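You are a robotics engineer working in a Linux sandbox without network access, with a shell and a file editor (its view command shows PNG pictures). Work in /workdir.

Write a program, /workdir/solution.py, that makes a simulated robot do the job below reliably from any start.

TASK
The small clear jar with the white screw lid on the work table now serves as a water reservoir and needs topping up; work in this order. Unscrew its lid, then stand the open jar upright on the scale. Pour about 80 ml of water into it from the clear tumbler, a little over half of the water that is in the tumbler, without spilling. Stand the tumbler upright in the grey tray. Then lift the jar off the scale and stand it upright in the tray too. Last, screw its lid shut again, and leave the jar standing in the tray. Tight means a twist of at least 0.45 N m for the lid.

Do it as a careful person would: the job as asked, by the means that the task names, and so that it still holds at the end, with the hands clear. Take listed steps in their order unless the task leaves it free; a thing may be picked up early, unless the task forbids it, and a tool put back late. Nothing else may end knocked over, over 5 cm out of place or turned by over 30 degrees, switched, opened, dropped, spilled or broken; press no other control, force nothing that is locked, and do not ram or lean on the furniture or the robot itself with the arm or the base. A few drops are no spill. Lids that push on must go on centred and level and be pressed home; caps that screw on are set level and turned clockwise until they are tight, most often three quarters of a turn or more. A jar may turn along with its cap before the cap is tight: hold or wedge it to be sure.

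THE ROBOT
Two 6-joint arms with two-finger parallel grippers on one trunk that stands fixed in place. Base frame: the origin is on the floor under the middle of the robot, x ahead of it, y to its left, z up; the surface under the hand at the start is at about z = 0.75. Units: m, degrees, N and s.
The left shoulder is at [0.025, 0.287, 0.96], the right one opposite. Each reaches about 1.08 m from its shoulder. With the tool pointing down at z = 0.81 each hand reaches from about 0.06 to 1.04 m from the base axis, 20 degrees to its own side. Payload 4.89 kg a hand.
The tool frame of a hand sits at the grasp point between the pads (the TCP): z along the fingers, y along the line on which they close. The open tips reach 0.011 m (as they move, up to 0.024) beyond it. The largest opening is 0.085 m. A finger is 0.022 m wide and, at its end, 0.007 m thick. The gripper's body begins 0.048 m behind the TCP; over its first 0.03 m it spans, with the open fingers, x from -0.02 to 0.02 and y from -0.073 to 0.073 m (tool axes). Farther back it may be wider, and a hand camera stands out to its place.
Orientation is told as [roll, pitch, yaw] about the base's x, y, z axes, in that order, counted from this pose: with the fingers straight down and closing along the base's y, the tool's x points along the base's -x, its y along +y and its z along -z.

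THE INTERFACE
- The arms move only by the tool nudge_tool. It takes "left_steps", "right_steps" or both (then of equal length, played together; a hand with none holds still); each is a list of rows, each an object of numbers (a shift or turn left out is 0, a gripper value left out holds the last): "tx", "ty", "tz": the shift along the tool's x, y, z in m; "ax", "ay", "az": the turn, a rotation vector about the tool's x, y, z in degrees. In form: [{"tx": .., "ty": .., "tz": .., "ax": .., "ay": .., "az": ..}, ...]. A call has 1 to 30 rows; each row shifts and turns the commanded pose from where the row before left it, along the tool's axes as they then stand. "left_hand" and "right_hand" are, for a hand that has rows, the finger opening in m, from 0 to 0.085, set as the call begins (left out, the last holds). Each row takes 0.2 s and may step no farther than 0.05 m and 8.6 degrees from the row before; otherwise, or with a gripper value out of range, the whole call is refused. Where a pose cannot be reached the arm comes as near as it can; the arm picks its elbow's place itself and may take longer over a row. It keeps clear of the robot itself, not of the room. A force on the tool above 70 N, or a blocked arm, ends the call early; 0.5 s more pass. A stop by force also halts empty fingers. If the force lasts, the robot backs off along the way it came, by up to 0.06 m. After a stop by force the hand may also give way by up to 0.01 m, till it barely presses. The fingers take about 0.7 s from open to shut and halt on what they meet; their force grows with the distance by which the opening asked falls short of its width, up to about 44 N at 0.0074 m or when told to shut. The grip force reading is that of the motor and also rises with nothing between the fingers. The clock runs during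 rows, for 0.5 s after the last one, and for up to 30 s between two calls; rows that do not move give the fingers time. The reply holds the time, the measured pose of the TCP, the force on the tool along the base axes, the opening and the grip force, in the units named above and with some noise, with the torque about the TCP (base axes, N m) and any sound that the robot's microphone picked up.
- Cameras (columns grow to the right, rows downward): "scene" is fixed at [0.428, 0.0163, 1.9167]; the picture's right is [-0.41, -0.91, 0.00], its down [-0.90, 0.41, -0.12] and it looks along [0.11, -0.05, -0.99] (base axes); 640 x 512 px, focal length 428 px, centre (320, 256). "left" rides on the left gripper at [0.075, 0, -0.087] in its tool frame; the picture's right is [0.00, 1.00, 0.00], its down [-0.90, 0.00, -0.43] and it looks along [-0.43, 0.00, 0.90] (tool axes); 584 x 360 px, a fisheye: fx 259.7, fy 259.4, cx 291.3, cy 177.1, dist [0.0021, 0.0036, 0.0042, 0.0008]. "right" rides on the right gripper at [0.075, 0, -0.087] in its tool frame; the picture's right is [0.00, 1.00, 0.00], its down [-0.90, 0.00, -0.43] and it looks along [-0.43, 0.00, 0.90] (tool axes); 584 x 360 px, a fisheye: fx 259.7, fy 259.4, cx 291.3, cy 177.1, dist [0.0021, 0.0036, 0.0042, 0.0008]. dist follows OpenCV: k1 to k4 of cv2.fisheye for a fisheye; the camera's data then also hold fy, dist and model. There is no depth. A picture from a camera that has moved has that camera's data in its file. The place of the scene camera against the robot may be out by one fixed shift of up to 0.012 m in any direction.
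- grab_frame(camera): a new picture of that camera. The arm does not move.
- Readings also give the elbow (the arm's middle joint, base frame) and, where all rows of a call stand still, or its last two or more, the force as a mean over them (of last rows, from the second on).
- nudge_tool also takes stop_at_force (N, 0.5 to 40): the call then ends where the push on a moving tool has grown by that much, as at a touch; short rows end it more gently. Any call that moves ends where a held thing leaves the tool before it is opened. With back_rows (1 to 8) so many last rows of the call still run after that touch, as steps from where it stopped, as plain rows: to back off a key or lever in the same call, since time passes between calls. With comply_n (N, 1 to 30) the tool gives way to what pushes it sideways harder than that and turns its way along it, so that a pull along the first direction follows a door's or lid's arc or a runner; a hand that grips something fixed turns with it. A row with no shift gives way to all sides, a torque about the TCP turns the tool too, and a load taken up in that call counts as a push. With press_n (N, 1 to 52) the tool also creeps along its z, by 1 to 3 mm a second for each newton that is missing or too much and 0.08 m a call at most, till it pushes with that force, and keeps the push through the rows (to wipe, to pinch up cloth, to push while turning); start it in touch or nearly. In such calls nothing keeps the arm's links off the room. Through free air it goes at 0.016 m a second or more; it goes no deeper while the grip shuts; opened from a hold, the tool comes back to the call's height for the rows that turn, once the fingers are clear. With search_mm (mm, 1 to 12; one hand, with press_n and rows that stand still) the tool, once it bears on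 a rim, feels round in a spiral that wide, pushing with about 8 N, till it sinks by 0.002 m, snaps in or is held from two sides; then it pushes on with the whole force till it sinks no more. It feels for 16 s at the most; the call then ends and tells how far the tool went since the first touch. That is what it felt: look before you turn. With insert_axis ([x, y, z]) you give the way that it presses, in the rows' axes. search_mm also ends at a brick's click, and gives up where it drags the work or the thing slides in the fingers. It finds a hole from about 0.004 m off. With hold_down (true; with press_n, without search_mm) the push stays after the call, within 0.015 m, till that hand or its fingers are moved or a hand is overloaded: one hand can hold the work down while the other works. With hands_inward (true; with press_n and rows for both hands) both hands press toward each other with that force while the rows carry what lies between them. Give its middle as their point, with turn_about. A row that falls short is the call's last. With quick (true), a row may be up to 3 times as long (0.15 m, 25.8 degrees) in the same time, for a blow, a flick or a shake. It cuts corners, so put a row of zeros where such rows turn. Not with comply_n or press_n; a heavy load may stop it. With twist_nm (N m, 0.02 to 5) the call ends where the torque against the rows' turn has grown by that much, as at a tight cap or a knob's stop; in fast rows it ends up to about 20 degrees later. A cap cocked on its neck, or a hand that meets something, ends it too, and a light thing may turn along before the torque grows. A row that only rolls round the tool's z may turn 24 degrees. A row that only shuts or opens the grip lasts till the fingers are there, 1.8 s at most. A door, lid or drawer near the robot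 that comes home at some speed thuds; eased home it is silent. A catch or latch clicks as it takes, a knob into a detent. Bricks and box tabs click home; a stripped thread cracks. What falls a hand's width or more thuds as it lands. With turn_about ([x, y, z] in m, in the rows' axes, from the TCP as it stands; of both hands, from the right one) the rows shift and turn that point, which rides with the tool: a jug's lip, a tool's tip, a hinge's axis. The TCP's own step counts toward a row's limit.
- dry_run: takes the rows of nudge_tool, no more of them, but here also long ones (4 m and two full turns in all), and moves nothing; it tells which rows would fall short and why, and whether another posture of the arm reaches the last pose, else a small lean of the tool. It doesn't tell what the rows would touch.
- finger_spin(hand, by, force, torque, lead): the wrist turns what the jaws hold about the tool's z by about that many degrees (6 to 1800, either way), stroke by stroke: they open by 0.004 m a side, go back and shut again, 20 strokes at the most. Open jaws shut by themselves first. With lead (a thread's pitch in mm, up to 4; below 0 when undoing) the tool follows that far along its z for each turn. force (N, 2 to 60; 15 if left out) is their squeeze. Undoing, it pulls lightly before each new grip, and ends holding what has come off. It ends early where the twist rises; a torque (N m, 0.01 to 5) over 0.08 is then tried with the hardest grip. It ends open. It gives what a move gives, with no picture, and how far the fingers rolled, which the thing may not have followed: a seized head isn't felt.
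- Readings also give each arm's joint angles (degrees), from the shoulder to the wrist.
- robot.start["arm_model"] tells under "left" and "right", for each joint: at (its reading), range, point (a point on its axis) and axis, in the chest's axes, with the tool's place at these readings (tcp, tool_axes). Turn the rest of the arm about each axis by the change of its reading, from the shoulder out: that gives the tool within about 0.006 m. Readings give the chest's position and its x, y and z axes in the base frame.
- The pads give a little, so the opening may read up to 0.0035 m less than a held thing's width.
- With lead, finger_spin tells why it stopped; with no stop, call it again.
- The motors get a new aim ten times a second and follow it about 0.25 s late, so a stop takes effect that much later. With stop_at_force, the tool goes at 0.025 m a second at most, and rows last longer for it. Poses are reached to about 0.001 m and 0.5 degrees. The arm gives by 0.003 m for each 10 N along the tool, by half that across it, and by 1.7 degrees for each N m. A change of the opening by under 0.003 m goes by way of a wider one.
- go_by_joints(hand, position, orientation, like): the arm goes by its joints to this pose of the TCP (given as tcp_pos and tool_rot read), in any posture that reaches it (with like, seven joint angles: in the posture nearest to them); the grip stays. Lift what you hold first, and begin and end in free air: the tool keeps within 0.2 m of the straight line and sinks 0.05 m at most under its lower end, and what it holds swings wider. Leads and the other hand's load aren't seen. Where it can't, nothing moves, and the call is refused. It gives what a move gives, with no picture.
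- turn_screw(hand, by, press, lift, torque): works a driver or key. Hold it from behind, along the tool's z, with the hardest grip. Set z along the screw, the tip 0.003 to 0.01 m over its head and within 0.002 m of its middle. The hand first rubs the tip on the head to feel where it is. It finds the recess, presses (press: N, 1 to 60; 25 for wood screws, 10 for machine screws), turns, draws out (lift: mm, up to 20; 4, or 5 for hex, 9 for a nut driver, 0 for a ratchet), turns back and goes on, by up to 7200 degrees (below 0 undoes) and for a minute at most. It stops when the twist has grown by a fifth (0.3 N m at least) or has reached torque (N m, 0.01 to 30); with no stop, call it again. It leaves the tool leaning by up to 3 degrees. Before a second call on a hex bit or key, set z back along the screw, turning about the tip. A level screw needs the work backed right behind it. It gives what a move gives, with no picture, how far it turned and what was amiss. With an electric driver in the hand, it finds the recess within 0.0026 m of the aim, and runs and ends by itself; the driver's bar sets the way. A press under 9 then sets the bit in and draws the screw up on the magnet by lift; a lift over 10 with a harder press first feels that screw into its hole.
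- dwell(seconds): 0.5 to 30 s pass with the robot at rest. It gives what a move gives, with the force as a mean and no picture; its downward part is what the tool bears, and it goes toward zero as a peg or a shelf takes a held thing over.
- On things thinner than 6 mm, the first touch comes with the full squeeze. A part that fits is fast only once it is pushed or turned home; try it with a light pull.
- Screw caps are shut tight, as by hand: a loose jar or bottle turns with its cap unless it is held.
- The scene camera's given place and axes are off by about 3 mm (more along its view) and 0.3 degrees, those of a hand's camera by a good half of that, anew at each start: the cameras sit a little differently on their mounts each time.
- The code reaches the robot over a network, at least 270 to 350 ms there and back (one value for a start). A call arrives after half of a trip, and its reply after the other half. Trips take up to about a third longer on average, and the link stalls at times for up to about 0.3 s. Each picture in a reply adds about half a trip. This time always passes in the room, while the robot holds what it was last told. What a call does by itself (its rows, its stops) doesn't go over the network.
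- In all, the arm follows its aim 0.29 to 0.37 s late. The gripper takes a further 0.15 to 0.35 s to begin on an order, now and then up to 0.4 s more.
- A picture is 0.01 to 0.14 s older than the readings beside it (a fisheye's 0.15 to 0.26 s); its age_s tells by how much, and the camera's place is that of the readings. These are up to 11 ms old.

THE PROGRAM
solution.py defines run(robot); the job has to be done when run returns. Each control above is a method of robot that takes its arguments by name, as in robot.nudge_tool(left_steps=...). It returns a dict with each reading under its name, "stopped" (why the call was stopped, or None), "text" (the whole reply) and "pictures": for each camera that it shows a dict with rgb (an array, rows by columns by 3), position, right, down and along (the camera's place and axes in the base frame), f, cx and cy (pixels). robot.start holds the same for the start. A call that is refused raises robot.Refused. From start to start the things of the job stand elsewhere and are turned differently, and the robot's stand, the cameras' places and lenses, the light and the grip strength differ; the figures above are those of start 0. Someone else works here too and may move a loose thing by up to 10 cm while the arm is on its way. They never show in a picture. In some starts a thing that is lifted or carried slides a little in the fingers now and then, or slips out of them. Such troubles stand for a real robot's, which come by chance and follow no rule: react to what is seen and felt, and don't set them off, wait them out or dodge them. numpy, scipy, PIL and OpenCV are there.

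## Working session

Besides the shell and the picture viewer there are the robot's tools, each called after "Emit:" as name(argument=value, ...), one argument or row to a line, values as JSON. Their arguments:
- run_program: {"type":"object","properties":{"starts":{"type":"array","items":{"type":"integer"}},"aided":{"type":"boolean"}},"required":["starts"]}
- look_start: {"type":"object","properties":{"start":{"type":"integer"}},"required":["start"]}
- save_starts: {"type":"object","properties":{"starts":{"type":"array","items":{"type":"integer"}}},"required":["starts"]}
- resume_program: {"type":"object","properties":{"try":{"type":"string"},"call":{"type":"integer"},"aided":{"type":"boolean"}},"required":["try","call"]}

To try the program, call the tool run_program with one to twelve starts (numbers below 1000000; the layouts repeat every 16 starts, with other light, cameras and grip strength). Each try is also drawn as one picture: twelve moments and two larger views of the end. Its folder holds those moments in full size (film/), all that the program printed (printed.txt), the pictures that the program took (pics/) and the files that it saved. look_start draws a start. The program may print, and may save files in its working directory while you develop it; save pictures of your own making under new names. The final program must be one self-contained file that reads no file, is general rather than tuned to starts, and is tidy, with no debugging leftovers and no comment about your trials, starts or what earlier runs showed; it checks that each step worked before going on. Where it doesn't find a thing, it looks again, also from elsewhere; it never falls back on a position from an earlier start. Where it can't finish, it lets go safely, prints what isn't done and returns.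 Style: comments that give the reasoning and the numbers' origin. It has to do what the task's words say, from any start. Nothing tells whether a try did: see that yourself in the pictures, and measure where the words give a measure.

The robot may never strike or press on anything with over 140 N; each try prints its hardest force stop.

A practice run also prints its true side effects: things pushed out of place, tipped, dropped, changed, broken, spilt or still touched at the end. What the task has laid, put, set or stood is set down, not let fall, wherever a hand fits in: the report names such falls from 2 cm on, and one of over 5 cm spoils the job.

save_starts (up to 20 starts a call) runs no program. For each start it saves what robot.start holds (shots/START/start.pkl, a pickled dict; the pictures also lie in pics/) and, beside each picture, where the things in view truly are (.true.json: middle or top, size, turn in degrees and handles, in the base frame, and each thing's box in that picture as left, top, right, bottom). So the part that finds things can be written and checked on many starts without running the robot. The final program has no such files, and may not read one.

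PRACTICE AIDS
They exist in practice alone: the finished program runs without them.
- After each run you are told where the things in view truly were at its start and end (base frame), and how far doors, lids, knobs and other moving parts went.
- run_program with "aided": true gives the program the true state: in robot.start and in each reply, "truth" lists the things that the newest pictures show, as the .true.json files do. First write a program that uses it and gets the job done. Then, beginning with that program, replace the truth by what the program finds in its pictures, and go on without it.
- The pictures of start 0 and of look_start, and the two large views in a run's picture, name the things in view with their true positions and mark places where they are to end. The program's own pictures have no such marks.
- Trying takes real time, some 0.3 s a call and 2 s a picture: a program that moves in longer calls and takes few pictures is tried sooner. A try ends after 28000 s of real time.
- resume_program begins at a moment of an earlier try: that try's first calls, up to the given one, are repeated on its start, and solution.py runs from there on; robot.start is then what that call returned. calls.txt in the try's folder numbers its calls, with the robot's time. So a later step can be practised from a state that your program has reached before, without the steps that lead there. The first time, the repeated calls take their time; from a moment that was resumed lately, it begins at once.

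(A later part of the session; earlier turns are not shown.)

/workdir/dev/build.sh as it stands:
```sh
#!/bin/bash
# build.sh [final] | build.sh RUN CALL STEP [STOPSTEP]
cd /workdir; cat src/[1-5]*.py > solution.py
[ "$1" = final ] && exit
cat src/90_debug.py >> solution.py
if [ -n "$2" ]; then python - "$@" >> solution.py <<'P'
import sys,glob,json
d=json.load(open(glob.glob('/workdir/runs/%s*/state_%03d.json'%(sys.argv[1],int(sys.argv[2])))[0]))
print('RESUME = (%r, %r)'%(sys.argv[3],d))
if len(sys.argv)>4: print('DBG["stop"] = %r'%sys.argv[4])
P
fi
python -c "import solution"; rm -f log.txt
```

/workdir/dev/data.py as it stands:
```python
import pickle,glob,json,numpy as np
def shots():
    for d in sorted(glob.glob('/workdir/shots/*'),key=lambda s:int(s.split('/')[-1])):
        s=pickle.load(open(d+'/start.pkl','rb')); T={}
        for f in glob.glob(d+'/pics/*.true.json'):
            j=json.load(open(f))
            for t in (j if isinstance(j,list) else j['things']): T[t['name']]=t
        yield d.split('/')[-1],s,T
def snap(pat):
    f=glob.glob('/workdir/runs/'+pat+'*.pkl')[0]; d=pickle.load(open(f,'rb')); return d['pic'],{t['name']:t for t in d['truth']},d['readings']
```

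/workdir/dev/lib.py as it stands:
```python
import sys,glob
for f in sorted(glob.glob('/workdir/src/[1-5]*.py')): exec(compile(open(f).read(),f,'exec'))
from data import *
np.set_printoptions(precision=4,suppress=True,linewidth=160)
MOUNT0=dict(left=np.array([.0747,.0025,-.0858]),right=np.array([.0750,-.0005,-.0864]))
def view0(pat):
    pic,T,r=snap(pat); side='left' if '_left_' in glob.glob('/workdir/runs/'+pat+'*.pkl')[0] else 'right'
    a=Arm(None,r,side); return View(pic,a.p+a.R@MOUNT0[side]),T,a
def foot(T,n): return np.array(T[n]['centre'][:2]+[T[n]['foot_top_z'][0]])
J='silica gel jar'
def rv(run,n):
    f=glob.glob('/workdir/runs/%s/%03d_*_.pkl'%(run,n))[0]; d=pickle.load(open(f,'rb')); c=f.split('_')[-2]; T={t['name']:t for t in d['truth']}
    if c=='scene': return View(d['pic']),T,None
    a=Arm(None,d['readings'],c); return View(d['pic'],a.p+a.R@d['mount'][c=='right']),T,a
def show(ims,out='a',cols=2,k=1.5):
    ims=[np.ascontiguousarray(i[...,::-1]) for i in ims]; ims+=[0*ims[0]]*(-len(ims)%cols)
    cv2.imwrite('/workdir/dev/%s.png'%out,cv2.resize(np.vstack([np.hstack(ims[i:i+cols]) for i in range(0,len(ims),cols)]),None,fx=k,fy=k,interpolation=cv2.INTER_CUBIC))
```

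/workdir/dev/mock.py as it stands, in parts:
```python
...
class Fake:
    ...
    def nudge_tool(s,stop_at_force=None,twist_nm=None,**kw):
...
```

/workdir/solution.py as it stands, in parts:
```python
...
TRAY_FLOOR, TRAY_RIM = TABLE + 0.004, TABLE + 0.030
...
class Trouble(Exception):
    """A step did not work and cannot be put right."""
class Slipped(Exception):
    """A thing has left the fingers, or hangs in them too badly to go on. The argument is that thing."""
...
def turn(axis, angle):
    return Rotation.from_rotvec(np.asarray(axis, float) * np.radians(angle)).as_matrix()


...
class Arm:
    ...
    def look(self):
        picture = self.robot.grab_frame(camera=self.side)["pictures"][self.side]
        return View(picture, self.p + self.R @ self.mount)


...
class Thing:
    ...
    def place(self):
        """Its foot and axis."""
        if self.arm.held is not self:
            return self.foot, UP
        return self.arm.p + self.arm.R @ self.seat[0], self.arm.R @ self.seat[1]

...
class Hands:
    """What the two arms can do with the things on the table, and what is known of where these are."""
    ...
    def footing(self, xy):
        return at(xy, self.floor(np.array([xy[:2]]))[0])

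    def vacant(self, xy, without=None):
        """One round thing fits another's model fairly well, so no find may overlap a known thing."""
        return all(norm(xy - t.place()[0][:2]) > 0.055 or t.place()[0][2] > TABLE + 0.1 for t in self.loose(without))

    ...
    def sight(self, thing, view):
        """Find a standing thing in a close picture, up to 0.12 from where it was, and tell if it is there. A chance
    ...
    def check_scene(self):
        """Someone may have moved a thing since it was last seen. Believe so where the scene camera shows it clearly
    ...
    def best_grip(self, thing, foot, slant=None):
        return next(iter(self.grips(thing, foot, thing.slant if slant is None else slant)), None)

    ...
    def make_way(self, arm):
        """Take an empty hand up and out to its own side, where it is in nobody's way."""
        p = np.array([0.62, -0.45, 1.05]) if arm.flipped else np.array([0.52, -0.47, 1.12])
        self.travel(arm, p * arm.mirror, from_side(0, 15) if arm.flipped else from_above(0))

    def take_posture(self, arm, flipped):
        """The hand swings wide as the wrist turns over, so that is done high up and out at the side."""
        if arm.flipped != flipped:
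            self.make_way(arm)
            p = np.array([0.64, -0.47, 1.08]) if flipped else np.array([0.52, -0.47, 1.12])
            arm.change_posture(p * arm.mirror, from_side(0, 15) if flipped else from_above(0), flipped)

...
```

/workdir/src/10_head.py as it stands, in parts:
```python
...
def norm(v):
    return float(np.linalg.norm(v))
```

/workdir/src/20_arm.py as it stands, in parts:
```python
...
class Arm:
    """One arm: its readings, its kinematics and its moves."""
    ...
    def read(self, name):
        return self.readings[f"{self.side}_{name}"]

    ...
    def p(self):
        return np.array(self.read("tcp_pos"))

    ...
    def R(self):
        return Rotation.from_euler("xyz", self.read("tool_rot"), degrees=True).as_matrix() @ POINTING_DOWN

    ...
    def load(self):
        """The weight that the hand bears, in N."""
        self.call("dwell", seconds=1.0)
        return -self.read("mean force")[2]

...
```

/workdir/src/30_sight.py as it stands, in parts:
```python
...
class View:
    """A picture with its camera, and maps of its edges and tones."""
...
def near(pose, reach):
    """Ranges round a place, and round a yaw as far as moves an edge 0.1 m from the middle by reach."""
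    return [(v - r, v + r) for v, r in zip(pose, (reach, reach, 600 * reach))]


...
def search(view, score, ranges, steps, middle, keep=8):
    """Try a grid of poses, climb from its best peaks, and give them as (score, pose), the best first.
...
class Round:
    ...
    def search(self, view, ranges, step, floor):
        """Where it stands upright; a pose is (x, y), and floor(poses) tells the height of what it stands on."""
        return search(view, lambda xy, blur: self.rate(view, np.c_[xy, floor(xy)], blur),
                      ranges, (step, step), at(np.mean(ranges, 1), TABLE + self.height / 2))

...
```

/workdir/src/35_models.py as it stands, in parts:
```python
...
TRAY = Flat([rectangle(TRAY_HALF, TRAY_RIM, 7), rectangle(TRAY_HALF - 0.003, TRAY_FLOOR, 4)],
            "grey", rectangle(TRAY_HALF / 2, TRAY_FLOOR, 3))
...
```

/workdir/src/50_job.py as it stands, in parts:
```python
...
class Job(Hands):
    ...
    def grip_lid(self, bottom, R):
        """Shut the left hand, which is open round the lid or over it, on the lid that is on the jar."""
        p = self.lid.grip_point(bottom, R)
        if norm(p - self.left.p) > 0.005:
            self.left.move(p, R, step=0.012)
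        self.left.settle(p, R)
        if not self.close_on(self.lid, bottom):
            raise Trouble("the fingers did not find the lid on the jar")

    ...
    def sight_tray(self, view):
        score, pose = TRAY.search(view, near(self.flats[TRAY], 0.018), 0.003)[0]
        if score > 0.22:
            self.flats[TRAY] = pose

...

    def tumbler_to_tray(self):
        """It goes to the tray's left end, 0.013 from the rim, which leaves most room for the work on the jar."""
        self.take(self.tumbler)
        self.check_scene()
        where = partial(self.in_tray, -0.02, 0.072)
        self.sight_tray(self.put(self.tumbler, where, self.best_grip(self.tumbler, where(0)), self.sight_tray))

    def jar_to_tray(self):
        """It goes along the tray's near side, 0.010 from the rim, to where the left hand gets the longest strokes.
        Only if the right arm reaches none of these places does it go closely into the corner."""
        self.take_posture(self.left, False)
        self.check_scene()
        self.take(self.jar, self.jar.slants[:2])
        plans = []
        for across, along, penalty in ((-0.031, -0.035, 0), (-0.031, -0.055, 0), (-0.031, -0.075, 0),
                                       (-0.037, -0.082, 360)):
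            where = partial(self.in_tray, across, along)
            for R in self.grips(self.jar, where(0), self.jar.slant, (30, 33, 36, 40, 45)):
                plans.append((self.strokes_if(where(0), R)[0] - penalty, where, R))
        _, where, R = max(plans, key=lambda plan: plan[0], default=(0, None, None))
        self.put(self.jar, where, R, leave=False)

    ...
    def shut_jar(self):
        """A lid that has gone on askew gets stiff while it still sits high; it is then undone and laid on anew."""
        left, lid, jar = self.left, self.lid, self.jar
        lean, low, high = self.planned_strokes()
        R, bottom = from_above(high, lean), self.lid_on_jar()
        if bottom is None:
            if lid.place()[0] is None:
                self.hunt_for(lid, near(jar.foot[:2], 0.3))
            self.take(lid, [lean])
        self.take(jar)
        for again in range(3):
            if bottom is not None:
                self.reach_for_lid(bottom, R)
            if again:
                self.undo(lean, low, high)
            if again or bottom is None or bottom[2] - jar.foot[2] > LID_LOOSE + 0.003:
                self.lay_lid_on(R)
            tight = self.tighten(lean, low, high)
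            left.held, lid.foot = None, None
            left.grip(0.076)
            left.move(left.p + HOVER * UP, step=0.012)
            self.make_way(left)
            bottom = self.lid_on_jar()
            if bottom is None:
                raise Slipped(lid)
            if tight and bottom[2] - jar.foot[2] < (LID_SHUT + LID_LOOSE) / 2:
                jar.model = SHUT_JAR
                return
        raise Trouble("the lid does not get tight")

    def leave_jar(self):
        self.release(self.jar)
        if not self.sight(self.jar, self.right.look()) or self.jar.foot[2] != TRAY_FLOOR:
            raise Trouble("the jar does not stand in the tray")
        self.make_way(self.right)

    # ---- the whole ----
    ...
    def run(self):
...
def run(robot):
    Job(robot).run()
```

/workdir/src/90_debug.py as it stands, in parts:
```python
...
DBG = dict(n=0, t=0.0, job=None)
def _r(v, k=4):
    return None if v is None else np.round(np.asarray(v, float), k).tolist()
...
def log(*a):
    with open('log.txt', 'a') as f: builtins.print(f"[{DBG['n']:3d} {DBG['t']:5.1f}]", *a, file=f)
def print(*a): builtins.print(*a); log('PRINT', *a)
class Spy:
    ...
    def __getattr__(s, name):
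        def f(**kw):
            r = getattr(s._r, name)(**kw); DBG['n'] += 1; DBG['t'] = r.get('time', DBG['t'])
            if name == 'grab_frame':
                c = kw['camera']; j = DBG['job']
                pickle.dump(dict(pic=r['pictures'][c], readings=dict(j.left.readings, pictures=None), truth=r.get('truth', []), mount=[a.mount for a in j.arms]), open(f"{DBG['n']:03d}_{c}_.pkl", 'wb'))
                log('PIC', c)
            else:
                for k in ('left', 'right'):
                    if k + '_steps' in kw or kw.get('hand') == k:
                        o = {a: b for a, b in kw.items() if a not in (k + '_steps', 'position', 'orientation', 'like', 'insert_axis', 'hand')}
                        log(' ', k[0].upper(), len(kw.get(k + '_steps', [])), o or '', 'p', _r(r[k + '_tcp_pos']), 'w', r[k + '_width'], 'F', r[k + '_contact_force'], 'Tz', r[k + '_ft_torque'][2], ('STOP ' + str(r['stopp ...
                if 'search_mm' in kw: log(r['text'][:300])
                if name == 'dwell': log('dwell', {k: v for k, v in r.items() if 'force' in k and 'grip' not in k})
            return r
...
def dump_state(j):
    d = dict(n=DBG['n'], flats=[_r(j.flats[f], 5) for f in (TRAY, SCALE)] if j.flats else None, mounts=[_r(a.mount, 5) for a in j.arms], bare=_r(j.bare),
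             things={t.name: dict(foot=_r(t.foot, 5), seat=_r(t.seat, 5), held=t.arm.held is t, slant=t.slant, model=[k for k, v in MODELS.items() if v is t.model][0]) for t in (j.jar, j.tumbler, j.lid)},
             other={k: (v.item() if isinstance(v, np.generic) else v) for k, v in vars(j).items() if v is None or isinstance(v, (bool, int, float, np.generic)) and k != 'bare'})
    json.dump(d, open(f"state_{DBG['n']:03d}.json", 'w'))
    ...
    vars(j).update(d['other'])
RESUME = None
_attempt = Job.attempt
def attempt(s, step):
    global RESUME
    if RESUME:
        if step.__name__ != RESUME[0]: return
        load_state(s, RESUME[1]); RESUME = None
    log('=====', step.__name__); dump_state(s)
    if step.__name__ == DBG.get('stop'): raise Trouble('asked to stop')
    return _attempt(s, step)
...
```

```bash
cd /workdir; ls runs/029_start20000 | grep -v "pkl\|state" ; cd dev; cat > t5.py <<'E'
from lib import *
import re,os
for d in sorted(glob.glob('/workdir/runs/02[59]_*')):
    L=open(d+'/log.txt').read().split('\n'); run=d.split('/')[-1]
    i0=[k for k,l in enumerate(L) if '===== tumbler_to_tray' in l][0]; i1=[k for k,l in enumerate(L) if '===== jar_to_tray' in l][0]
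    pics=[(int(l[1:4]),l.split()[-1]) for l in L[:i1] if 'PIC' in l]; n0=int(L[i0][1:4])
    last_right=[p for p in pics if p[1]=='right'][-1]; use=[last_right]+[p for p in pics if p[0]>n0]
    tray=np.array(eval([l for l in L[:i1] if 'sight_tray' in l][-1].split('sight_tray')[1].split('cpu')[0]))
    out=[]
    for n,c in use:
        dd=pickle.load(open(glob.glob(d+'/%03d_*_.pkl'%n)[0],'rb'))
        if c=='scene': v=View(dd['pic'])
        else: a=Arm(None,dd['readings'],c); v=View(dd['pic'],a.p+a.R@dd['mount'][c=='right'])
        h=TRAY.search(v,near(tray,.018),.003)[0]
        w=TRAY.search(v,near(tray[:2],.12)+near(tray,.05)[2:],.012)
        far=max([s for s,p in w if norm((p-tray)[:2])>.025],default=0)
        out.append('%s %.2f(%2.0f) wide %.2f(%3.0f) other %.2f'%(c[0],h[0],1000*norm((h[1]-tray)[:2]),w[0][0],1000*norm((w[0][1]-tray)[:2]),far))
    print(run.ljust(15),' | '.join(out),flush=True)
E
python t5.py
```

```text
calls.txt
film
film.png
log.txt
pics
printed.txt
solution.py
025_start10804  r 0.21(28) wide 0.26(126) other 0.26 | s 0.46(12) wide 0.46( 12) other 0.15 | l 0.24( 4) wide 0.24(  4) other 0.16 | l 0.42( 0) wide 0.42(  0) other 0.14
025_start11928  r 0.21(11) wide 0.21( 11) other 0.18 | s 0.41( 9) wide 0.41(  9) other 0.23 | l 0.20( 1) wide 0.20(  1) other 0.16 | l 0.26( 0) wide 0.26(  0) other 0.19
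025_start13051  r 0.23( 1) wide 0.23(  1) other 0.22 | s 0.46( 9) wide 0.46( 10) other 0.19 | l 0.19( 1) wide 0.19(  1) other 0.13 | l 0.27( 0) wide 0.27(  0) other 0.13
025_start1600   r 0.22(12) wide 0.26(104) other 0.26 | s 0.48(16) wide 0.48(  7) other 0.22 | l 0.20( 1) wide 0.19(  1) other 0.14 | l 0.34( 0) wide 0.33(  0) other 0.17
025_start2721   r 0.19( 9) wide 0.20(167) other 0.20 | s 0.51( 3) wide 0.50( 20) other 0.18 | l 0.15( 2) wide 0.17(  3) other 0.14 | l 0.23( 0) wide 0.25(  3) other 0.14
025_start3842   r 0.20( 4) wide 0.20(  4) other 0.19 | s 0.53( 6) wide 0.53(  6) other 0.18 | l 0.17( 2) wide 0.17(  2) other 0.13 | l 0.28( 0) wide 0.28(  0) other 0.17
025_start4965   r 0.20( 4) wide 0.21(195) other 0.21 | s 0.52(12) wide 0.51( 12) other 0.16 | l 0.17( 2) wide 0.17( 33) other 0.17 | l 0.24( 0) wide 0.24(  4) other 0.11
025_start5209   r 0.26(10) wide 0.25( 10) other 0.23 | s 0.56( 6) wide 0.56(  6) other 0.18 | l 0.17( 4) wide 0.17(  4) other 0.13 | l 0.28( 0) wide 0.27(  2) other 0.14
025_start6330   r 0.19(11) wide 0.19(169) other 0.19 | s 0.53( 9) wide 0.53(  9) other 0.13 | l 0.19( 3) wide 0.18(  3) other 0.13 | l 0.24( 0) wide 0.24(  1) other 0.14
025_start7452   r 0.21( 2) wide 0.23(105) other 0.23 | s 0.50(11) wide 0.50( 12) other 0.20 | l 0.17( 3) wide 0.16(  3) other 0.12 | l 0.28( 0) wide 0.28(  0) other 0.14
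025_start8573   r 0.23( 3) wide 0.23(  3) other 0.19 | s 0.51( 8) wide 0.51(  8) other 0.17 | l 0.24( 4) wide 0.24(  3) other 0.14 | l 0.40( 0) wide 0.41(  3) other 0.13
025_start9695   r 0.19(10) wide 0.19( 10) other 0.17 | s 0.50(11) wide 0.49( 11) other 0.11 | l 0.18( 0) wide 0.18(  0) other 0.13 | l 0.23(14) wide 0.23(  0) other 0.16
029_start20000  r 0.20( 2) wide 0.21(131) other 0.21 | s 0.43( 9) wide 0.43(  9) other 0.15 | l 0.19( 3) wide 0.19(  3) other 0.17 | l 0.31( 0) wide 0.30(  3) other 0.11
029_start20002  r 0.21(12) wide 0.21( 12) other 0.19 | s 0.49( 8) wide 0.49(  8) other 0.12 | l 0.17( 2) wide 0.17(  0) other 0.14 | l 0.28( 3) wide 0.28(  3) other 0.16
029_start20005  r 0.18( 7) wide 0.19(162) other 0.19 | s 0.51(12) wide 0.51( 12) other 0.11 | l 0.19( 3) wide 0.19(  3) other 0.17 | l 0.29( 0) wide 0.29(  5) other 0.17
029_start20012  r 0.21( 6) wide 0.21(111) other 0.21 | s 0.51( 5) wide 0.51(  5) other 0.16 | l 0.18( 3) wide 0.18(  3) other 0.12 | l 0.27( 0) wide 0.28(  3) other 0.13
029_start53051  r 0.24( 4) wide 0.24(  4) other 0.23 | s 0.50( 8) wide 0.50(  8) other 0.15 | l 0.16( 2) wide 0.16(  2) other 0.12 | l 0.24( 0) wide 0.24(  0) other 0.12
029_start53052  r 0.22(10) wide 0.22( 10) other 0.19 | s 0.54( 9) wide 0.54(  9) other 0.15 | l 0.16( 2) wide 0.16(  2) other 0.14 | l 0.29( 0) wide 0.28(  0) other 0.14
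```

```bash
cd /workdir; grep -c "slipped" runs/0*/printed.txt | grep -v ":0"; for f in runs/0*/log.txt; do grep -H -B4 "slipped" $f | grep -v "PIC\|dwell" | sed 's/cpu.*//; s/runs.//; s/.log.txt//' | cut -c1-230; done
```

```text
runs/019_start15/printed.txt:1
runs/019_start3/printed.txt:2
runs/019_start4/printed.txt:2
runs/020_start4/printed.txt:4
runs/021_start8/printed.txt:1
runs/024_start3/printed.txt:1
runs/025_start9695/printed.txt:4
runs/029_start20000/printed.txt:1
020_start4-[ 64 197.0]   L 25 {'stop_at_force': 2} p [0.4487, -0.0244, 0.8642] w 0.0786 F [-0.2, -0.5, -4.4] Tz -0.03  
020_start4-[ 66 202.1]   L 11 {'stop_at_force': 5} p [0.4494, -0.0242, 0.831] w 0.0786 F [0.1, 0.7, -3.9] Tz 0.0  
020_start4-[ 67 204.3]   L 22 {'stop_at_force': 3.0} p [0.4489, -0.0242, 0.8283] w 0.0786 F [-0.1, 0.1, -4.3] Tz -0.01 STOP stopped in row 7 (left hand): the force on the tool changed by as much 
020_start4:[ 67 204.3] PRINT The tumbler slipped; taking it again.
--
020_start4-[ 83 238.1]   L 20 {'stop_at_force': 2} p [0.5069, -0.0129, 0.8405] w 0.0827 F [1.2, 1.6, 0.3] Tz -0.02 STOP stopped in row 6 (left hand): the force on the tool changed by as much 
020_start4-[ 84 238.1] search_held (0.29, 'foot', [0.5211, -0.0205, 0.7451], 'shift', [0.012, -0.0062, -0.0425], 'lean', [-7.1, 3.9]) 
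020_start4:[ 84 238.1] PRINT The tumbler slipped; taking it again.
--
020_start4-[ 98 265.1]   L 5  p [0.507, -0.0132, 0.8398] w 0.0778 F [-0.1, 0.1, 0.9] Tz 0.02  
020_start4-[100 266.9] search_held (0.32, 'foot', [0.5184, -0.0196, 0.7514], 'shift', [0.0092, -0.0052, -0.0366], 'lean', [-6.5, 3.5]) 
020_start4:[100 266.9] PRINT The tumbler slipped; taking it again.
--
020_start4-[150 396.4]   R 4  p [0.7205, 0.0065, 0.872] w 0.0626 F [0.0, -1.7, 9.8] Tz 0.01  
020_start4-[152 398.3] search_held (0.28, 'foot', [0.7411, 0.0161, 0.7626], 'shift', [0.0135, 0.006, -0.0307], 'lean', [-4.5, -1.9]) 
020_start4:[152 398.3] PRINT The jar slipped; taking it again.
021_start8-[ 37 112.0]   R 5  p [0.4829, -0.088, 0.8661] w 0.0658 F [-0.2, 0.2, 0.1] Tz -0.02  
021_start8-[ 39 113.9] search_held (0.27, 'foot', [0.5011, -0.0769, 0.7492], 'shift', [0.013, 0.0083, -0.0392], 'lean', [0.5, 0.4]) 
021_start8:[ 39 113.9] PRINT The jar slipped; taking it again.
024_start3-[131 345.1]   L 2  p [0.9002, 0.1909, 0.8982] w 0.0606 F [0.0, 0.1, 0.6] Tz -0.03  
024_start3-[132 346.4]   L 2  p [0.9006, 0.1921, 0.8969] w 0.0606 F [-1.1, 1.0, -0.5] Tz 0.02  
024_start3-[133 347.7]   L 2  p [0.9005, 0.1911, 0.8961] w 0.0606 F [0.8, -0.3, -0.6] Tz -0.02  
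024_start3-[134 351.5]   L 19 {'stop_at_force': 4} p [0.9, 0.1908, 0.8842] w 0.0606 F [-0.2, 0.3, 1.1] Tz 0.01 STOP stopped in row 15 (left hand): the force on the tool changed by as muc 
024_start3:[134 351.5] PRINT The lid slipped; taking it again.
025_start9695-[ 39 121.5]   R 5  p [0.4337, -0.2629, 0.8662] w 0.0545 F [-0.6, 0.1, 0.2] Tz 0.0  
025_start9695-[ 41 123.3] search_held (0.32, 'foot', [0.4432, -0.2646, 0.7495], 'shift', [0.0037, -0.0006, -0.0391], 'lean', [-1.2, -0.0]) 
025_start9695:[ 41 123.3] PRINT The jar slipped; taking it again.
--
025_start9695-[103 298.9]   R 4  p [0.771, 0.0592, 0.8666] w 0.0677 F [0.6, -0.8, 0.9] Tz 0.03  
025_start9695-[105 300.7] search_held (0.39, 'foot', [0.7733, 0.0604, 0.7681], 'shift', [-0.0025, -0.0011, -0.0197], 'lean', [0.5, 0.2]) 
025_start9695:[105 300.7] PRINT The jar slipped; taking it again.
--
025_start9695-[117 327.5]   R 4  p [0.7694, 0.0572, 0.8677] w 0.0669 F [0.8, -0.1, 3.3] Tz 0.02  
025_start9695-[119 329.3] search_held (0.42, 'foot', [0.7782, 0.0613, 0.768], 'shift', [0.0028, 0.0012, -0.0216], 'lean', [0.1, 0.1]) 
025_start9695:[119 329.3] PRINT The jar slipped; taking it again.
--
025_start9695-[147 392.3] sight ('jar', True, [0.9543, 0.1444, 0.754], [(0.38, [0.9543, 0.1444]), (0.38, [0.9543, 0.1445])]) 
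025_start9695-[148 394.8]   R 2  p [0.951, 0.1405, 0.8325] w 0.085 F [0.2, -0.4, 0.0] Tz -0.02  
025_start9695-[149 397.1]   R 1 {'right_hand': 0.0} p [0.9511, 0.1406, 0.8325] w 0.0696 F [-0.1, -0.2, 0.4] Tz -0.02  
025_start9695-[150 400.3]   L 27  p [0.6145, 0.2624, 0.8328] w 0.0 F [0.0, -0.1, 0.2] Tz 0.0 STOP stopped in row 11 (left hand): the held thing left the tool; the comma 
025_start9695:[150 400.3] PRINT The lid slipped; taking it again.
029_start20000-[ 68 200.3]   L 24 {'stop_at_force': 2} p [0.3925, 0.0788, 0.8405] w 0.0822 F [-0.1, -0.1, -0.1] Tz -0.02 STOP stopped in row 3 (left hand): the force on the tool changed by as much 
029_start20000-[ 69 200.3] search_held (0.27, 'foot', [0.4132, 0.073, 0.7445], 'shift', [0.0174, -0.0048, -0.0433], 'lean', [-8.6, 2.4]) 
029_start20000:[ 69 200.3] PRINT The tumbler slipped; taking it again.
```

```bash
cd /workdir; for f in runs/019*/printed.txt runs/021*/printed.txt; do grep -H -B3 "slipped" $f | grep -v "PIC\|dwell" | sed 's/cpu.*//; s/runs.//; s/.printed.txt//' | cut -c1-230; done; cd dev; python gen.py slip l 136
```

```text
019_start15-[ 85 239.4] sight ('jar', True, [0.7755, 0.0597, 0.768], [(0.4, [0.7755, 0.0597]), (0.4, [0.7755, 0.0597])]) 
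019_start15-[ 86 243.1]   R 1 {'right_hand': 0.0} p [0.7702, 0.0569, 0.8474] w 0.0708 F [-0.3, -0.5, -1.2] Tz 0.01  
019_start15-[ 87 249.8]   R 13  p [0.9526, 0.1434, 0.8671] w 0.0561 F [-0.4, -0.3, -2.2] Tz -0.04  
019_start15:The jar slipped; taking it again.
019_start3-[ 56 148.6] search_held (0.24, 'foot', [0.711, 0.0541, 0.7723], 'shift', [-0.0163, -0.0083, -0.0168], 'lean', [-2.6, -1.1]) 
019_start3-[ 57 152.0]   R 2  p [0.7394, 0.0673, 0.8812] w 0.0535 F [-0.4, -1.2, 5.7] Tz 0.02  
019_start3:The jar slipped; taking it again.
--
019_start3-[ 92 220.9] sight ('jar', True, [0.7505, 0.0477, 0.768], [(0.1, [0.7154, 0.0504]), (0.46, [0.7505, 0.0477])]) 
019_start3-[ 93 220.9] search_held (0.13, 'foot', [0.6858, 0.2201, 0.7796], 'shift', [-0.029, 0.0201, -0.0082], 'lean', [9.7, -6.9]) 
019_start3:The tumbler slipped; taking it again.
019_start4-[ 57 158.5] sight ('jar', True, [0.7573, 0.0008, 0.768], [(0.14, [0.7086, 0.0006]), (0.48, [0.7573, 0.0008])]) 
019_start4-[ 58 158.5] search_held (0.07, 'foot', [0.7107, 0.1513, 0.7847], 'shift', [-0.0028, 0.0019, -0.0062], 'lean', [3.3, -2.7]) 
019_start4:The tumbler slipped; taking it again.
--
019_start4-[109 275.7]   R 2  p [0.7501, -0.0017, 0.846] w 0.0853 F [-0.8, -0.2, -0.2] Tz 0.05  
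019_start4-[110 278.1]   R 1 {'right_hand': 0.0} p [0.7499, -0.0016, 0.846] w 0.0701 F [0.2, 0.7, -0.1] Tz -0.01  
019_start4-[111 285.3]   R 13  p [0.9277, 0.0412, 0.8683] w 0.054 F [-3.2, 0.2, 3.6] Tz -0.03  
019_start4:The jar slipped; taking it again.
021_start8:The jar slipped; taking it again.
136 [0.05, -0.05] [0.42, -0.46] [0.49, 0.21] [1.0, 0.18, -6.87] :: 136 136 377s [8, 122, 35, 59, 53, 46] cpu 20 108 38 high 0.04 ['j50', 'j1', (0, -115, 60), 't16', 't16', 'j1', (15, -70, 30), 'l15', (15, -70, 30)] {} ['slip tumbler@tumbler_to_tray', 'slip lid@shut_jar'] ['The tumbler slipped; taking it again.', 'The lid slipped; taking it again.', 'Stopped: the fingers did not find the lid on the jar. Not done: screw the lid shut, leave the jar in the tray.']
```

```bash
cd /workdir; python - <<'E'
import re
p='src/50_job.py'; s=open(p).read()
def rep(a,b):
    global s
    assert s.count(a)==1,a; s=s.replace(a,b)
rep('''            raise Trouble("the fingers did not find the lid on the jar")''','''            raise Slipped(self.lid)''')
rep('''        score, pose = TRAY.search(view, near(self.flats[TRAY], 0.018), 0.003)[0]
        if score > 0.22:''','''        """Correct its place from close by. The hand hides over half of it there, which lowers the score as much."""
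        score, pose = TRAY.search(view, near(self.flats[TRAY], 0.018), 0.003)[0]
        if score > 0.15:''')
rep('''self.best_grip(self.tumbler, where(0)), self.sight_tray))
''','''self.best_grip(self.tumbler, where(0)), self.sight_tray))
        if not self.seen_in_tray(self.tumbler):
            raise Slipped(self.tumbler)
''')
rep('''    def tumbler_to_tray(self):''','''    def seen_in_tray(self, thing):
        """Take its hand away and see from above that the tray is under it."""
        self.make_way(thing.arm)
        self.check_scene()
        return self.footing(thing.foot)[2] == TRAY_FLOOR

    def tumbler_to_tray(self):''')
rep('''        self.take_posture(self.left, False)
        self.check_scene()
''','''        self.take_posture(self.left, False)
''')
rep('''            if lid.place()[0] is None:
''','''            # If it has slipped over the jar, there is no telling where it has bounced to.
            if lid.foot is None or not self.vacant(lid.foot[:2], lid):
''')
rep('''        if not self.sight(self.jar, self.right.look()) or self.jar.foot[2] != TRAY_FLOOR:
            raise Trouble("the jar does not stand in the tray")
        self.make_way(self.right)
''','''        stands = self.sight(self.jar, self.right.look())
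        if not (self.seen_in_tray(self.jar) and stands):
            raise Trouble("the jar is not seen standing in the tray")
''')
rep('''slipped; taking it again.''','''has slipped or shifted; taking it again.''')
open(p,'w').write(s)

p='src/90_debug.py'; s=open(p).read()
rep('''            r = getattr(s._r, name)(**kw); DBG['n'] += 1''','''            j = DBG['job']; d = DBG.get('drop')
            if d and name == 'nudge_tool' and 'left_steps' in kw and j.left.held is j.lid and DBG.get('step') == d[0]:
                p, R = j.left.p, j.left.R; jar = j.jar.place()[0]; was = norm((j.lid.place()[0] - jar)[:2])
                for k, row in enumerate(kw['left_steps']):
                    p = p + R @ [row.get(c, 0) for c in ('tx', 'ty', 'tz')]; R = R @ turn([row.get(c, 0) for c in ('ax', 'ay', 'az')], 1)
                    now = norm((p + R @ j.lid.seat[0] - jar)[:2])
                    if (was - d[1]) * (now - d[1]) < 0:
                        DBG['drop'] = None; log('FORCED DROP at', now, _r(p + R @ j.lid.seat[0]))
                        s._r.nudge_tool(left_steps=kw['left_steps'][:k + 1]); s._r.nudge_tool(left_steps=[{}], left_hand=0.066); DBG['n'] += 2
                        kw = dict(left_steps=[{}], left_hand=0.0); break
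            r = getattr(s._r, name)(**kw); DBG['n'] += 1''')
rep('''    log('=====', step.__name__); dump_state(s)
''','''    log('=====', step.__name__); dump_state(s); DBG['step'] = step.__name__
    test = TESTS.get(round(s.robot.start['left_tcp_pos'][0], 4), {}) if not DBG.get('test') else DBG['test']; DBG['test'] = test or {'none': 0}
    if step.__name__ == 'survey' or 'drop' in test: DBG['drop'] = test.pop('drop', None); log('TEST', test, DBG['drop'])
    for what, shift in test.get(step.__name__, {}).items():
        log('WRONG BELIEF', what, shift)
        if what == 'tray': s.flats[TRAY] = s.flats[TRAY] + np.r_[shift, 0]
        else: getattr(s, what).foot = getattr(s, what).foot + np.r_[shift, 0]
    if test.get('blind') == step.__name__:
        old = Hands.check_scene
        def once(self): Hands.check_scene = old; log('check_scene skipped')
        Hands.check_scene = once
''')
rep('''RESUME = None
_attempt''','''RESUME = None
TESTS = {}
_attempt''')
open(p,'w').write(s)
E
cd dev; cat > tests.py <<'E'
from lib import *
S={n:st for n,st,T in shots()}
T={'20001':dict(open_jar=dict(jar=[.07,-.07],tumbler=[.0,.1]),drop=('open_jar',.05)),
   '20003':dict(open_jar=dict(jar=[.03,.05]),pour=dict(tumbler=[.06,-.04]),tumbler_to_tray=dict(tray=[-.03,.07]),shut_jar=dict(lid=[.06,.06])),
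   '20004':dict(drop=('open_jar',.012),shut_jar=dict(lid=[-.03,-.02])),
   '20006':dict(drop=('shut_jar',.16),pour=dict(jar=[.02,.03])),
   '20007':dict(drop=('shut_jar',.02)),
   '20008':dict(drop=('open_jar',.025),jar_to_tray=dict(jar=[-.03,.04])),
}
open('/workdir/solution.py','a').write('TESTS = %r\n'%{round(S[n]['left_tcp_pos'][0],4):t for n,t in T.items()})
E
cd ..; bash dev/build.sh; (cd dev; python tests.py); tail -1 solution.py; cd dev; python gen.py plain 0 2
```

```text
TESTS = {0.5442: {'open_jar': {'jar': [0.07, -0.07], 'tumbler': [0.0, 0.1]}, 'drop': ('open_jar', 0.05)}, 0.5404: {'open_jar': {'jar': [0.03, 0.05]}, 'pour': {'tumbler': [0.06, -0.04]}, 'tumbler_to_tray': {'tray': [-0.03, 0.07]}, 'shut_jar': {'lid': [0.06, 0.06]}}, 0.5371: {'drop': ('open_jar', 0.012), 'shut_jar': {'lid': [-0.03, -0.02]}}, 0.5312: {'drop': ('shut_jar', 0.16), 'pour': {'jar': [0.02, 0.03]}}, 0.6034: {'drop': ('shut_jar', 0.02)}, 0.5684: {'drop': ('open_jar', 0.025), 'jar_to_tray': {'jar': [-0.03, 0.04]}}}
0 [0.05, 0.0] [0.49, -0.45] [0.39, 0.25] [1.01, 0.17, 5.51] ::  0 0 408s [8, 103, 35, 101, 32, 39, 77, 12] cpu 17 113 38 high 0.04 ['j1', (0, -115, 60), 't45', 't16', 'j1', (25, -65, 15), 'l25'] {} [] ['Done.']
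1 [0.0, 0.0] [0.49, -0.01] [0.45, 0.15] [0.93, 0.2, 0.92] ::  1 1 319s [8, 73, 33, 60, 31, 39, 62, 12] cpu 19 87 33 high 0.04 ['j1', (0, -115, 60), 't16', 'j1', (0, -115, 60), 'l0'] {} [] ['Done.']
```

```bash
cd /workdir; sed -i 's/            if lid.foot is None or not self.vacant(lid.foot\[:2\], lid):/            if not left.held and (lid.foot is None or not self.vacant(lid.foot[:2], lid)):/' src/50_job.py; bash dev/build.sh; (cd dev; python tests.py); grep -n "not left.held and" solution.py
```

```text
1398:            if not left.held and (lid.foot is None or not self.vacant(lid.foot[:2], lid)):
```

Emit:
run_program(
  starts=[20001,20003,20004,20006,20007,20008],
  aided=true,
)

```text
start 20001: the program ran to its end; ended at 177 s after 69 calls; force stops 0; side effects: none; picture: runs/030_start20001/film.png
truly, at the start (base frame, m): silica gel jar middle [0.401, -0.178, 0.809], turned -79.0 degrees; kitchen scale pan top [0.728, 0.11, 0.768], turned -90.0 degrees; tumbler middle [0.458, 0.12, 0.796], turned -22.0 degrees; print tray top [0.935, 0.23, 0.753], turned -90.0 degrees; lid middle [0.401, -0.178, 0.864], turned -79.0 degrees; printed gear middle [0.64, -0.132, 0.759], turned -56.0 degrees; printed gear middle [0.688, -0.125, 0.759], turned -73.0 degrees; hex key middle [0.7, 0.31, 0.752], turned -10.0 degrees; printed gear middle [0.66, -0.08, 0.759], turned -90.0 degrees; pliers middle [0.688, -0.358, 0.758], turned -20.0 degrees; kitchen scale tare button middle [0.624, 0.055, 0.769], slid to -0.0 (shut 0.0, open 0.002); kitchen scale middle [0.71, 0.11, 0.759], turned -90.0 degrees; sanding block middle [0.66, -0.47, 0.765], turned 5.0 degrees
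truly, at the end (base frame, m): silica gel jar middle [0.54, -0.102, 0.809], turned -56.0 degrees; kitchen scale pan top [0.728, 0.11, 0.768], turned -90.0 degrees; tumbler middle [0.458, 0.12, 0.796], turned -22.0 degrees; print tray top [0.935, 0.23, 0.753], turned -90.0 degrees; printed gear middle [0.64, -0.132, 0.759], turned -56.0 degrees; printed gear middle [0.66, -0.081, 0.759], turned -90.0 degrees; lid middle [0.652, -0.018, 0.757], turned -128.0 degrees; kitchen scale tare button middle [0.624, 0.055, 0.769], slid to -0.0 (shut 0.0, open 0.002); printed gear middle [0.688, -0.125, 0.759], turned -73.0 degrees; kitchen scale middle [0.71, 0.11, 0.759], turned -90.0 degrees; pliers middle [0.688, -0.358, 0.758], turned -20.0 degrees; hex key middle [0.7, 0.31, 0.752], turned -10.0 degrees; printed block middle [0.835, -0.09, 0.761], turned -86.0 degrees; sanding block middle [0.66, -0.47, 0.765], turned 5.0 degrees
truly, parts that move: kitchen scale tare button slides from 0 (shut) to 2 (open) mm: -0 at the start, -0 to -0 on the way, -0 at the end
The lid has slipped or shifted; taking it again.
Stopped: the lid is not to be seen standing on the table. Not done: unscrew the lid, stand the jar on the scale, pour the water, stand the tumbler in the tray, stand the jar in the tray, screw the lid shut, leave the jar in the tray.

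start 20003: the program ran to its end; ended at 428 s after 153 calls; force stops 0; side effects: none; picture: runs/030_start20003/film.png
truly, at the start (base frame, m): silica gel jar middle [0.434, -0.3, 0.809], turned -170.0 degrees; kitchen scale pan top [0.728, 0.06, 0.768], turned -90.0 degrees; tumbler middle [0.48, 0.128, 0.796], turned -138.0 degrees; print tray top [0.933, 0.224, 0.753], turned -95.0 degrees; lid middle [0.434, -0.3, 0.864], turned -170.0 degrees; printed gear middle [0.64, -0.182, 0.759], turned -56.0 degrees; pliers middle [0.688, -0.408, 0.758], turned -20.0 degrees; printed gear middle [0.688, -0.175, 0.759], turned -73.0 degrees; printed gear middle [0.66, -0.13, 0.759], turned -90.0 degrees; kitchen scale tare button middle [0.624, 0.005, 0.769], slid to -0.0 (shut 0.0, open 0.002); kitchen scale middle [0.71, 0.06, 0.759], turned -90.0 degrees
truly, at the end (base frame, m): silica gel jar middle [0.901, 0.193, 0.813], turned -78.0 degrees; kitchen scale pan top [0.728, 0.06, 0.768], turned -90.0 degrees; tumbler middle [0.919, 0.296, 0.8], turned -141.0 degrees; print tray top [0.933, 0.224, 0.753], turned -94.0 degrees; sanding block middle [0.66, -0.52, 0.765], turned 5.0 degrees; pliers middle [0.688, -0.408, 0.758], turned -20.0 degrees; marker pen middle [0.645, -0.66, 0.759], turned -78.0 degrees; sponge middle [0.835, -0.535, 0.766]; scrap cup middle [0.79, -0.67, 0.783], turned -90.0 degrees; printed gear middle [0.64, -0.182, 0.759], turned -56.0 degrees; printed gear middle [0.688, -0.175, 0.759], turned -73.0 degrees; printed gear middle [0.66, -0.13, 0.759], turned -90.0 degrees; rubber stamp middle [0.65, -0.8, 0.789], turned -90.0 degrees
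truly, parts that move: kitchen scale tare button slides from 0 (shut) to 2 (open) mm: -0 at the start, -0 to -0 on the way, -0 at the end
Poured 79 ml of 80.
Done.

start 20004: the program ran to its end; ended at 135 s after 50 calls; force stops 0; side effects: none; picture: runs/030_start20004/film.png
truly, at the start (base frame, m): silica gel jar middle [0.54, -0.245, 0.809], turned -50.0 degrees; kitchen scale pan top [0.728, 0.01, 0.768], turned -90.0 degrees; tumbler middle [0.453, -0.025, 0.796], turned 68.0 degrees; print tray top [0.957, 0.087, 0.753], turned -84.0 degrees; lid middle [0.54, -0.245, 0.864], turned -50.0 degrees; hex key middle [0.7, 0.21, 0.752], turned -10.0 degrees; kitchen scale tare button middle [0.624, -0.045, 0.769], slid to -0.0 (shut 0.0, open 0.002); kitchen scale middle [0.71, 0.01, 0.759], turned -90.0 degrees; printed gear middle [0.64, -0.232, 0.759], turned -56.0 degrees
truly, at the end (base frame, m): silica gel jar middle [0.54, -0.244, 0.809], turned -49.0 degrees; kitchen scale pan top [0.728, 0.01, 0.768], turned -90.0 degrees; tumbler middle [0.453, -0.025, 0.796], turned 68.0 degrees; print tray top [0.957, 0.087, 0.753], turned -84.0 degrees; lid middle [0.46, -0.212, 0.758], turned -122.0 degrees; printed gear middle [0.64, -0.232, 0.759], turned -56.0 degrees; printed gear middle [0.66, -0.18, 0.759], turned -90.0 degrees; printed gear middle [0.688, -0.225, 0.759], turned -73.0 degrees; kitchen scale tare button middle [0.624, -0.045, 0.769], slid to -0.0 (shut 0.0, open 0.002); pliers middle [0.688, -0.458, 0.758], turned -20.0 degrees; kitchen scale middle [0.71, 0.01, 0.759], turned -90.0 degrees; printed block middle [0.835, -0.19, 0.761], turned -86.0 degrees; hex key middle [0.7, 0.21, 0.752], turned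 -10.0 degrees; sanding block middle [0.66, -0.57, 0.765], turned 5.0 degrees
truly, parts that move: kitchen scale tare button slides from 0 (shut) to 2 (open) mm: -0 at the start, -0 to -0 on the way, -0 at the end
The lid has slipped or shifted; taking it again.
Stopped: the lid is not to be seen standing on the table. Not done: unscrew the lid, stand the jar on the scale, pour the water, stand the tumbler in the tray, stand the jar in the tray, screw the lid shut, leave the jar in the tray.

start 20006: the program ran to its end; ended at 445 s after 161 calls; force stops 0; side effects: none; picture: runs/030_start20006/film.png
truly, at the start (base frame, m): silica gel jar middle [0.644, -0.302, 0.809], turned 169.0 degrees; kitchen scale pan top [0.728, 0.06, 0.768], turned -90.0 degrees; tumbler middle [0.443, 0.022, 0.796], turned -69.0 degrees; print tray top [0.935, 0.18, 0.753], turned -90.0 degrees; lid middle [0.644, -0.302, 0.864], turned 169.0 degrees; kitchen scale tare button middle [0.624, 0.005, 0.769], slid to -0.0 (shut 0.0, open 0.002); hex key middle [0.7, 0.26, 0.752], turned -10.0 degrees; kitchen scale middle [0.71, 0.06, 0.759], turned -90.0 degrees
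truly, at the end (base frame, m): silica gel jar middle [0.906, 0.145, 0.813], turned -125.0 degrees; kitchen scale pan top [0.728, 0.06, 0.768], turned -90.0 degrees; tumbler middle [0.917, 0.252, 0.8], turned -60.0 degrees; print tray top [0.935, 0.18, 0.753], turned -90.0 degrees; sanding block middle [0.66, -0.52, 0.765], turned 5.0 degrees; pliers middle [0.688, -0.408, 0.758], turned -20.0 degrees; marker pen middle [0.645, -0.66, 0.759], turned -78.0 degrees; sponge middle [0.835, -0.535, 0.766]; scrap cup middle [0.79, -0.67, 0.783], turned -90.0 degrees; printed gear middle [0.64, -0.182, 0.759], turned -56.0 degrees; support scrap middle [0.782, -0.684, 0.76], turned -50.0 degrees; printed gear middle [0.688, -0.175, 0.759], turned -73.0 degrees; printed gear middle [0.66, -0.13, 0.759], turned -90.0 degrees; rubber stamp middle [0.65, -0.8, 0.789], turned -90.0 degrees
truly, parts that move: kitchen scale tare button slides from 0 (shut) to 2 (open) mm: -0 at the start, -0 to -0 on the way, -0 at the end
Poured 78 ml of 80.
The lid has slipped or shifted; taking it again.
Done.

start 20007: the program ran to its end; ended at 416 s after 150 calls; force stops 0; side effects: none; picture: runs/030_start20007/film.png
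truly, at the start (base frame, m): silica gel jar middle [0.535, -0.259, 0.809], turned -16.0 degrees; kitchen scale pan top [0.728, 0.11, 0.768], turned -90.0 degrees; tumbler middle [0.361, 0.129, 0.796], turned 139.0 degrees; print tray top [0.935, 0.23, 0.753], turned -90.0 degrees; lid middle [0.535, -0.259, 0.864], turned -16.0 degrees; kitchen scale tare button middle [0.624, 0.055, 0.769], slid to -0.0 (shut 0.0, open 0.002); kitchen scale middle [0.71, 0.11, 0.759], turned -90.0 degrees; hex key middle [0.7, 0.31, 0.752], turned -10.0 degrees; printed gear middle [0.64, -0.132, 0.759], turned -56.0 degrees; printed gear middle [0.688, -0.125, 0.759], turned -73.0 degrees; pliers middle [0.688, -0.358, 0.758], turned -20.0 degrees; printed gear middle [0.66, -0.08, 0.759], turned -90.0 degrees
truly, at the end (base frame, m): silica gel jar middle [0.907, 0.192, 0.813], turned 44.0 degrees; kitchen scale pan top [0.728, 0.11, 0.768], turned -90.0 degrees; tumbler middle [0.917, 0.302, 0.8], turned 124.0 degrees; print tray top [0.935, 0.23, 0.753], turned -90.0 degrees; lid middle [0.873, 0.137, 0.777], turned -77.0 degrees; kitchen scale middle [0.71, 0.11, 0.759], turned -90.0 degrees; hex key middle [0.7, 0.31, 0.752], turned -10.0 degrees; printed block middle [0.835, -0.09, 0.761], turned -86.0 degrees; kitchen scale tare button middle [0.624, 0.055, 0.769], slid to -0.0 (shut 0.0, open 0.002); printed gear middle [0.66, -0.08, 0.759], turned -90.0 degrees; printed gear middle [0.688, -0.125, 0.759], turned -73.0 degrees; printed gear middle [0.64, -0.132, 0.759], turned -56.0 degrees
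truly, parts that move: kitchen scale tare button slides from 0 (shut) to 2 (open) mm: -0 at the start, -0 to -0 on the way, -0 at the end
Poured 78 ml of 80.
The lid has slipped or shifted; taking it again.
Stopped: the lid is not to be seen standing on the table. Not done: screw the lid shut, leave the jar in the tray.

start 20008: the program ran to its end; ended at 361 s after 132 calls; force stops 0; side effects: none; picture: runs/030_start20008/film.png
truly, at the start (base frame, m): silica gel jar middle [0.488, -0.085, 0.809], turned 107.0 degrees; kitchen scale pan top [0.728, 0.11, 0.768], turned -90.0 degrees; tumbler middle [0.522, 0.282, 0.796], turned -100.0 degrees; print tray top [0.953, 0.183, 0.753], turned 79.0 degrees; lid middle [0.488, -0.085, 0.864], turned 107.0 degrees; hex key middle [0.7, 0.31, 0.752], turned -10.0 degrees; kitchen scale middle [0.71, 0.11, 0.759], turned -90.0 degrees; kitchen scale tare button middle [0.624, 0.055, 0.769], slid to -0.0 (shut 0.0, open 0.002)
truly, at the end (base frame, m): silica gel jar middle [0.92, 0.156, 0.813], turned 107.0 degrees; kitchen scale pan top [0.728, 0.11, 0.768], turned -90.0 degrees; tumbler middle [0.949, 0.26, 0.8], turned -121.0 degrees; print tray top [0.953, 0.183, 0.753], turned 79.0 degrees; sanding block middle [0.66, -0.47, 0.765], turned 5.0 degrees; pliers middle [0.688, -0.357, 0.758], turned -20.0 degrees; marker pen middle [0.645, -0.61, 0.759], turned -78.0 degrees; sponge middle [0.835, -0.485, 0.766]; scrap cup middle [0.79, -0.62, 0.783], turned -90.0 degrees; support scrap middle [0.782, -0.634, 0.76], turned -50.0 degrees; rubber stamp middle [0.65, -0.75, 0.789], turned -90.0 degrees; printed gear middle [0.64, -0.132, 0.759], turned -56.0 degrees; printed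 gear middle [0.688, -0.125, 0.759], turned -73.0 degrees; hex key middle [0.7, 0.31, 0.752], turned -10.0 degrees
truly, parts that move: kitchen scale tare button slides from 0 (shut) to 2 (open) mm: -0 at the start, -0 to -0 on the way, -0 at the end
The lid has slipped or shifted; taking it again.
Poured 79 ml of 80.
Done.
```

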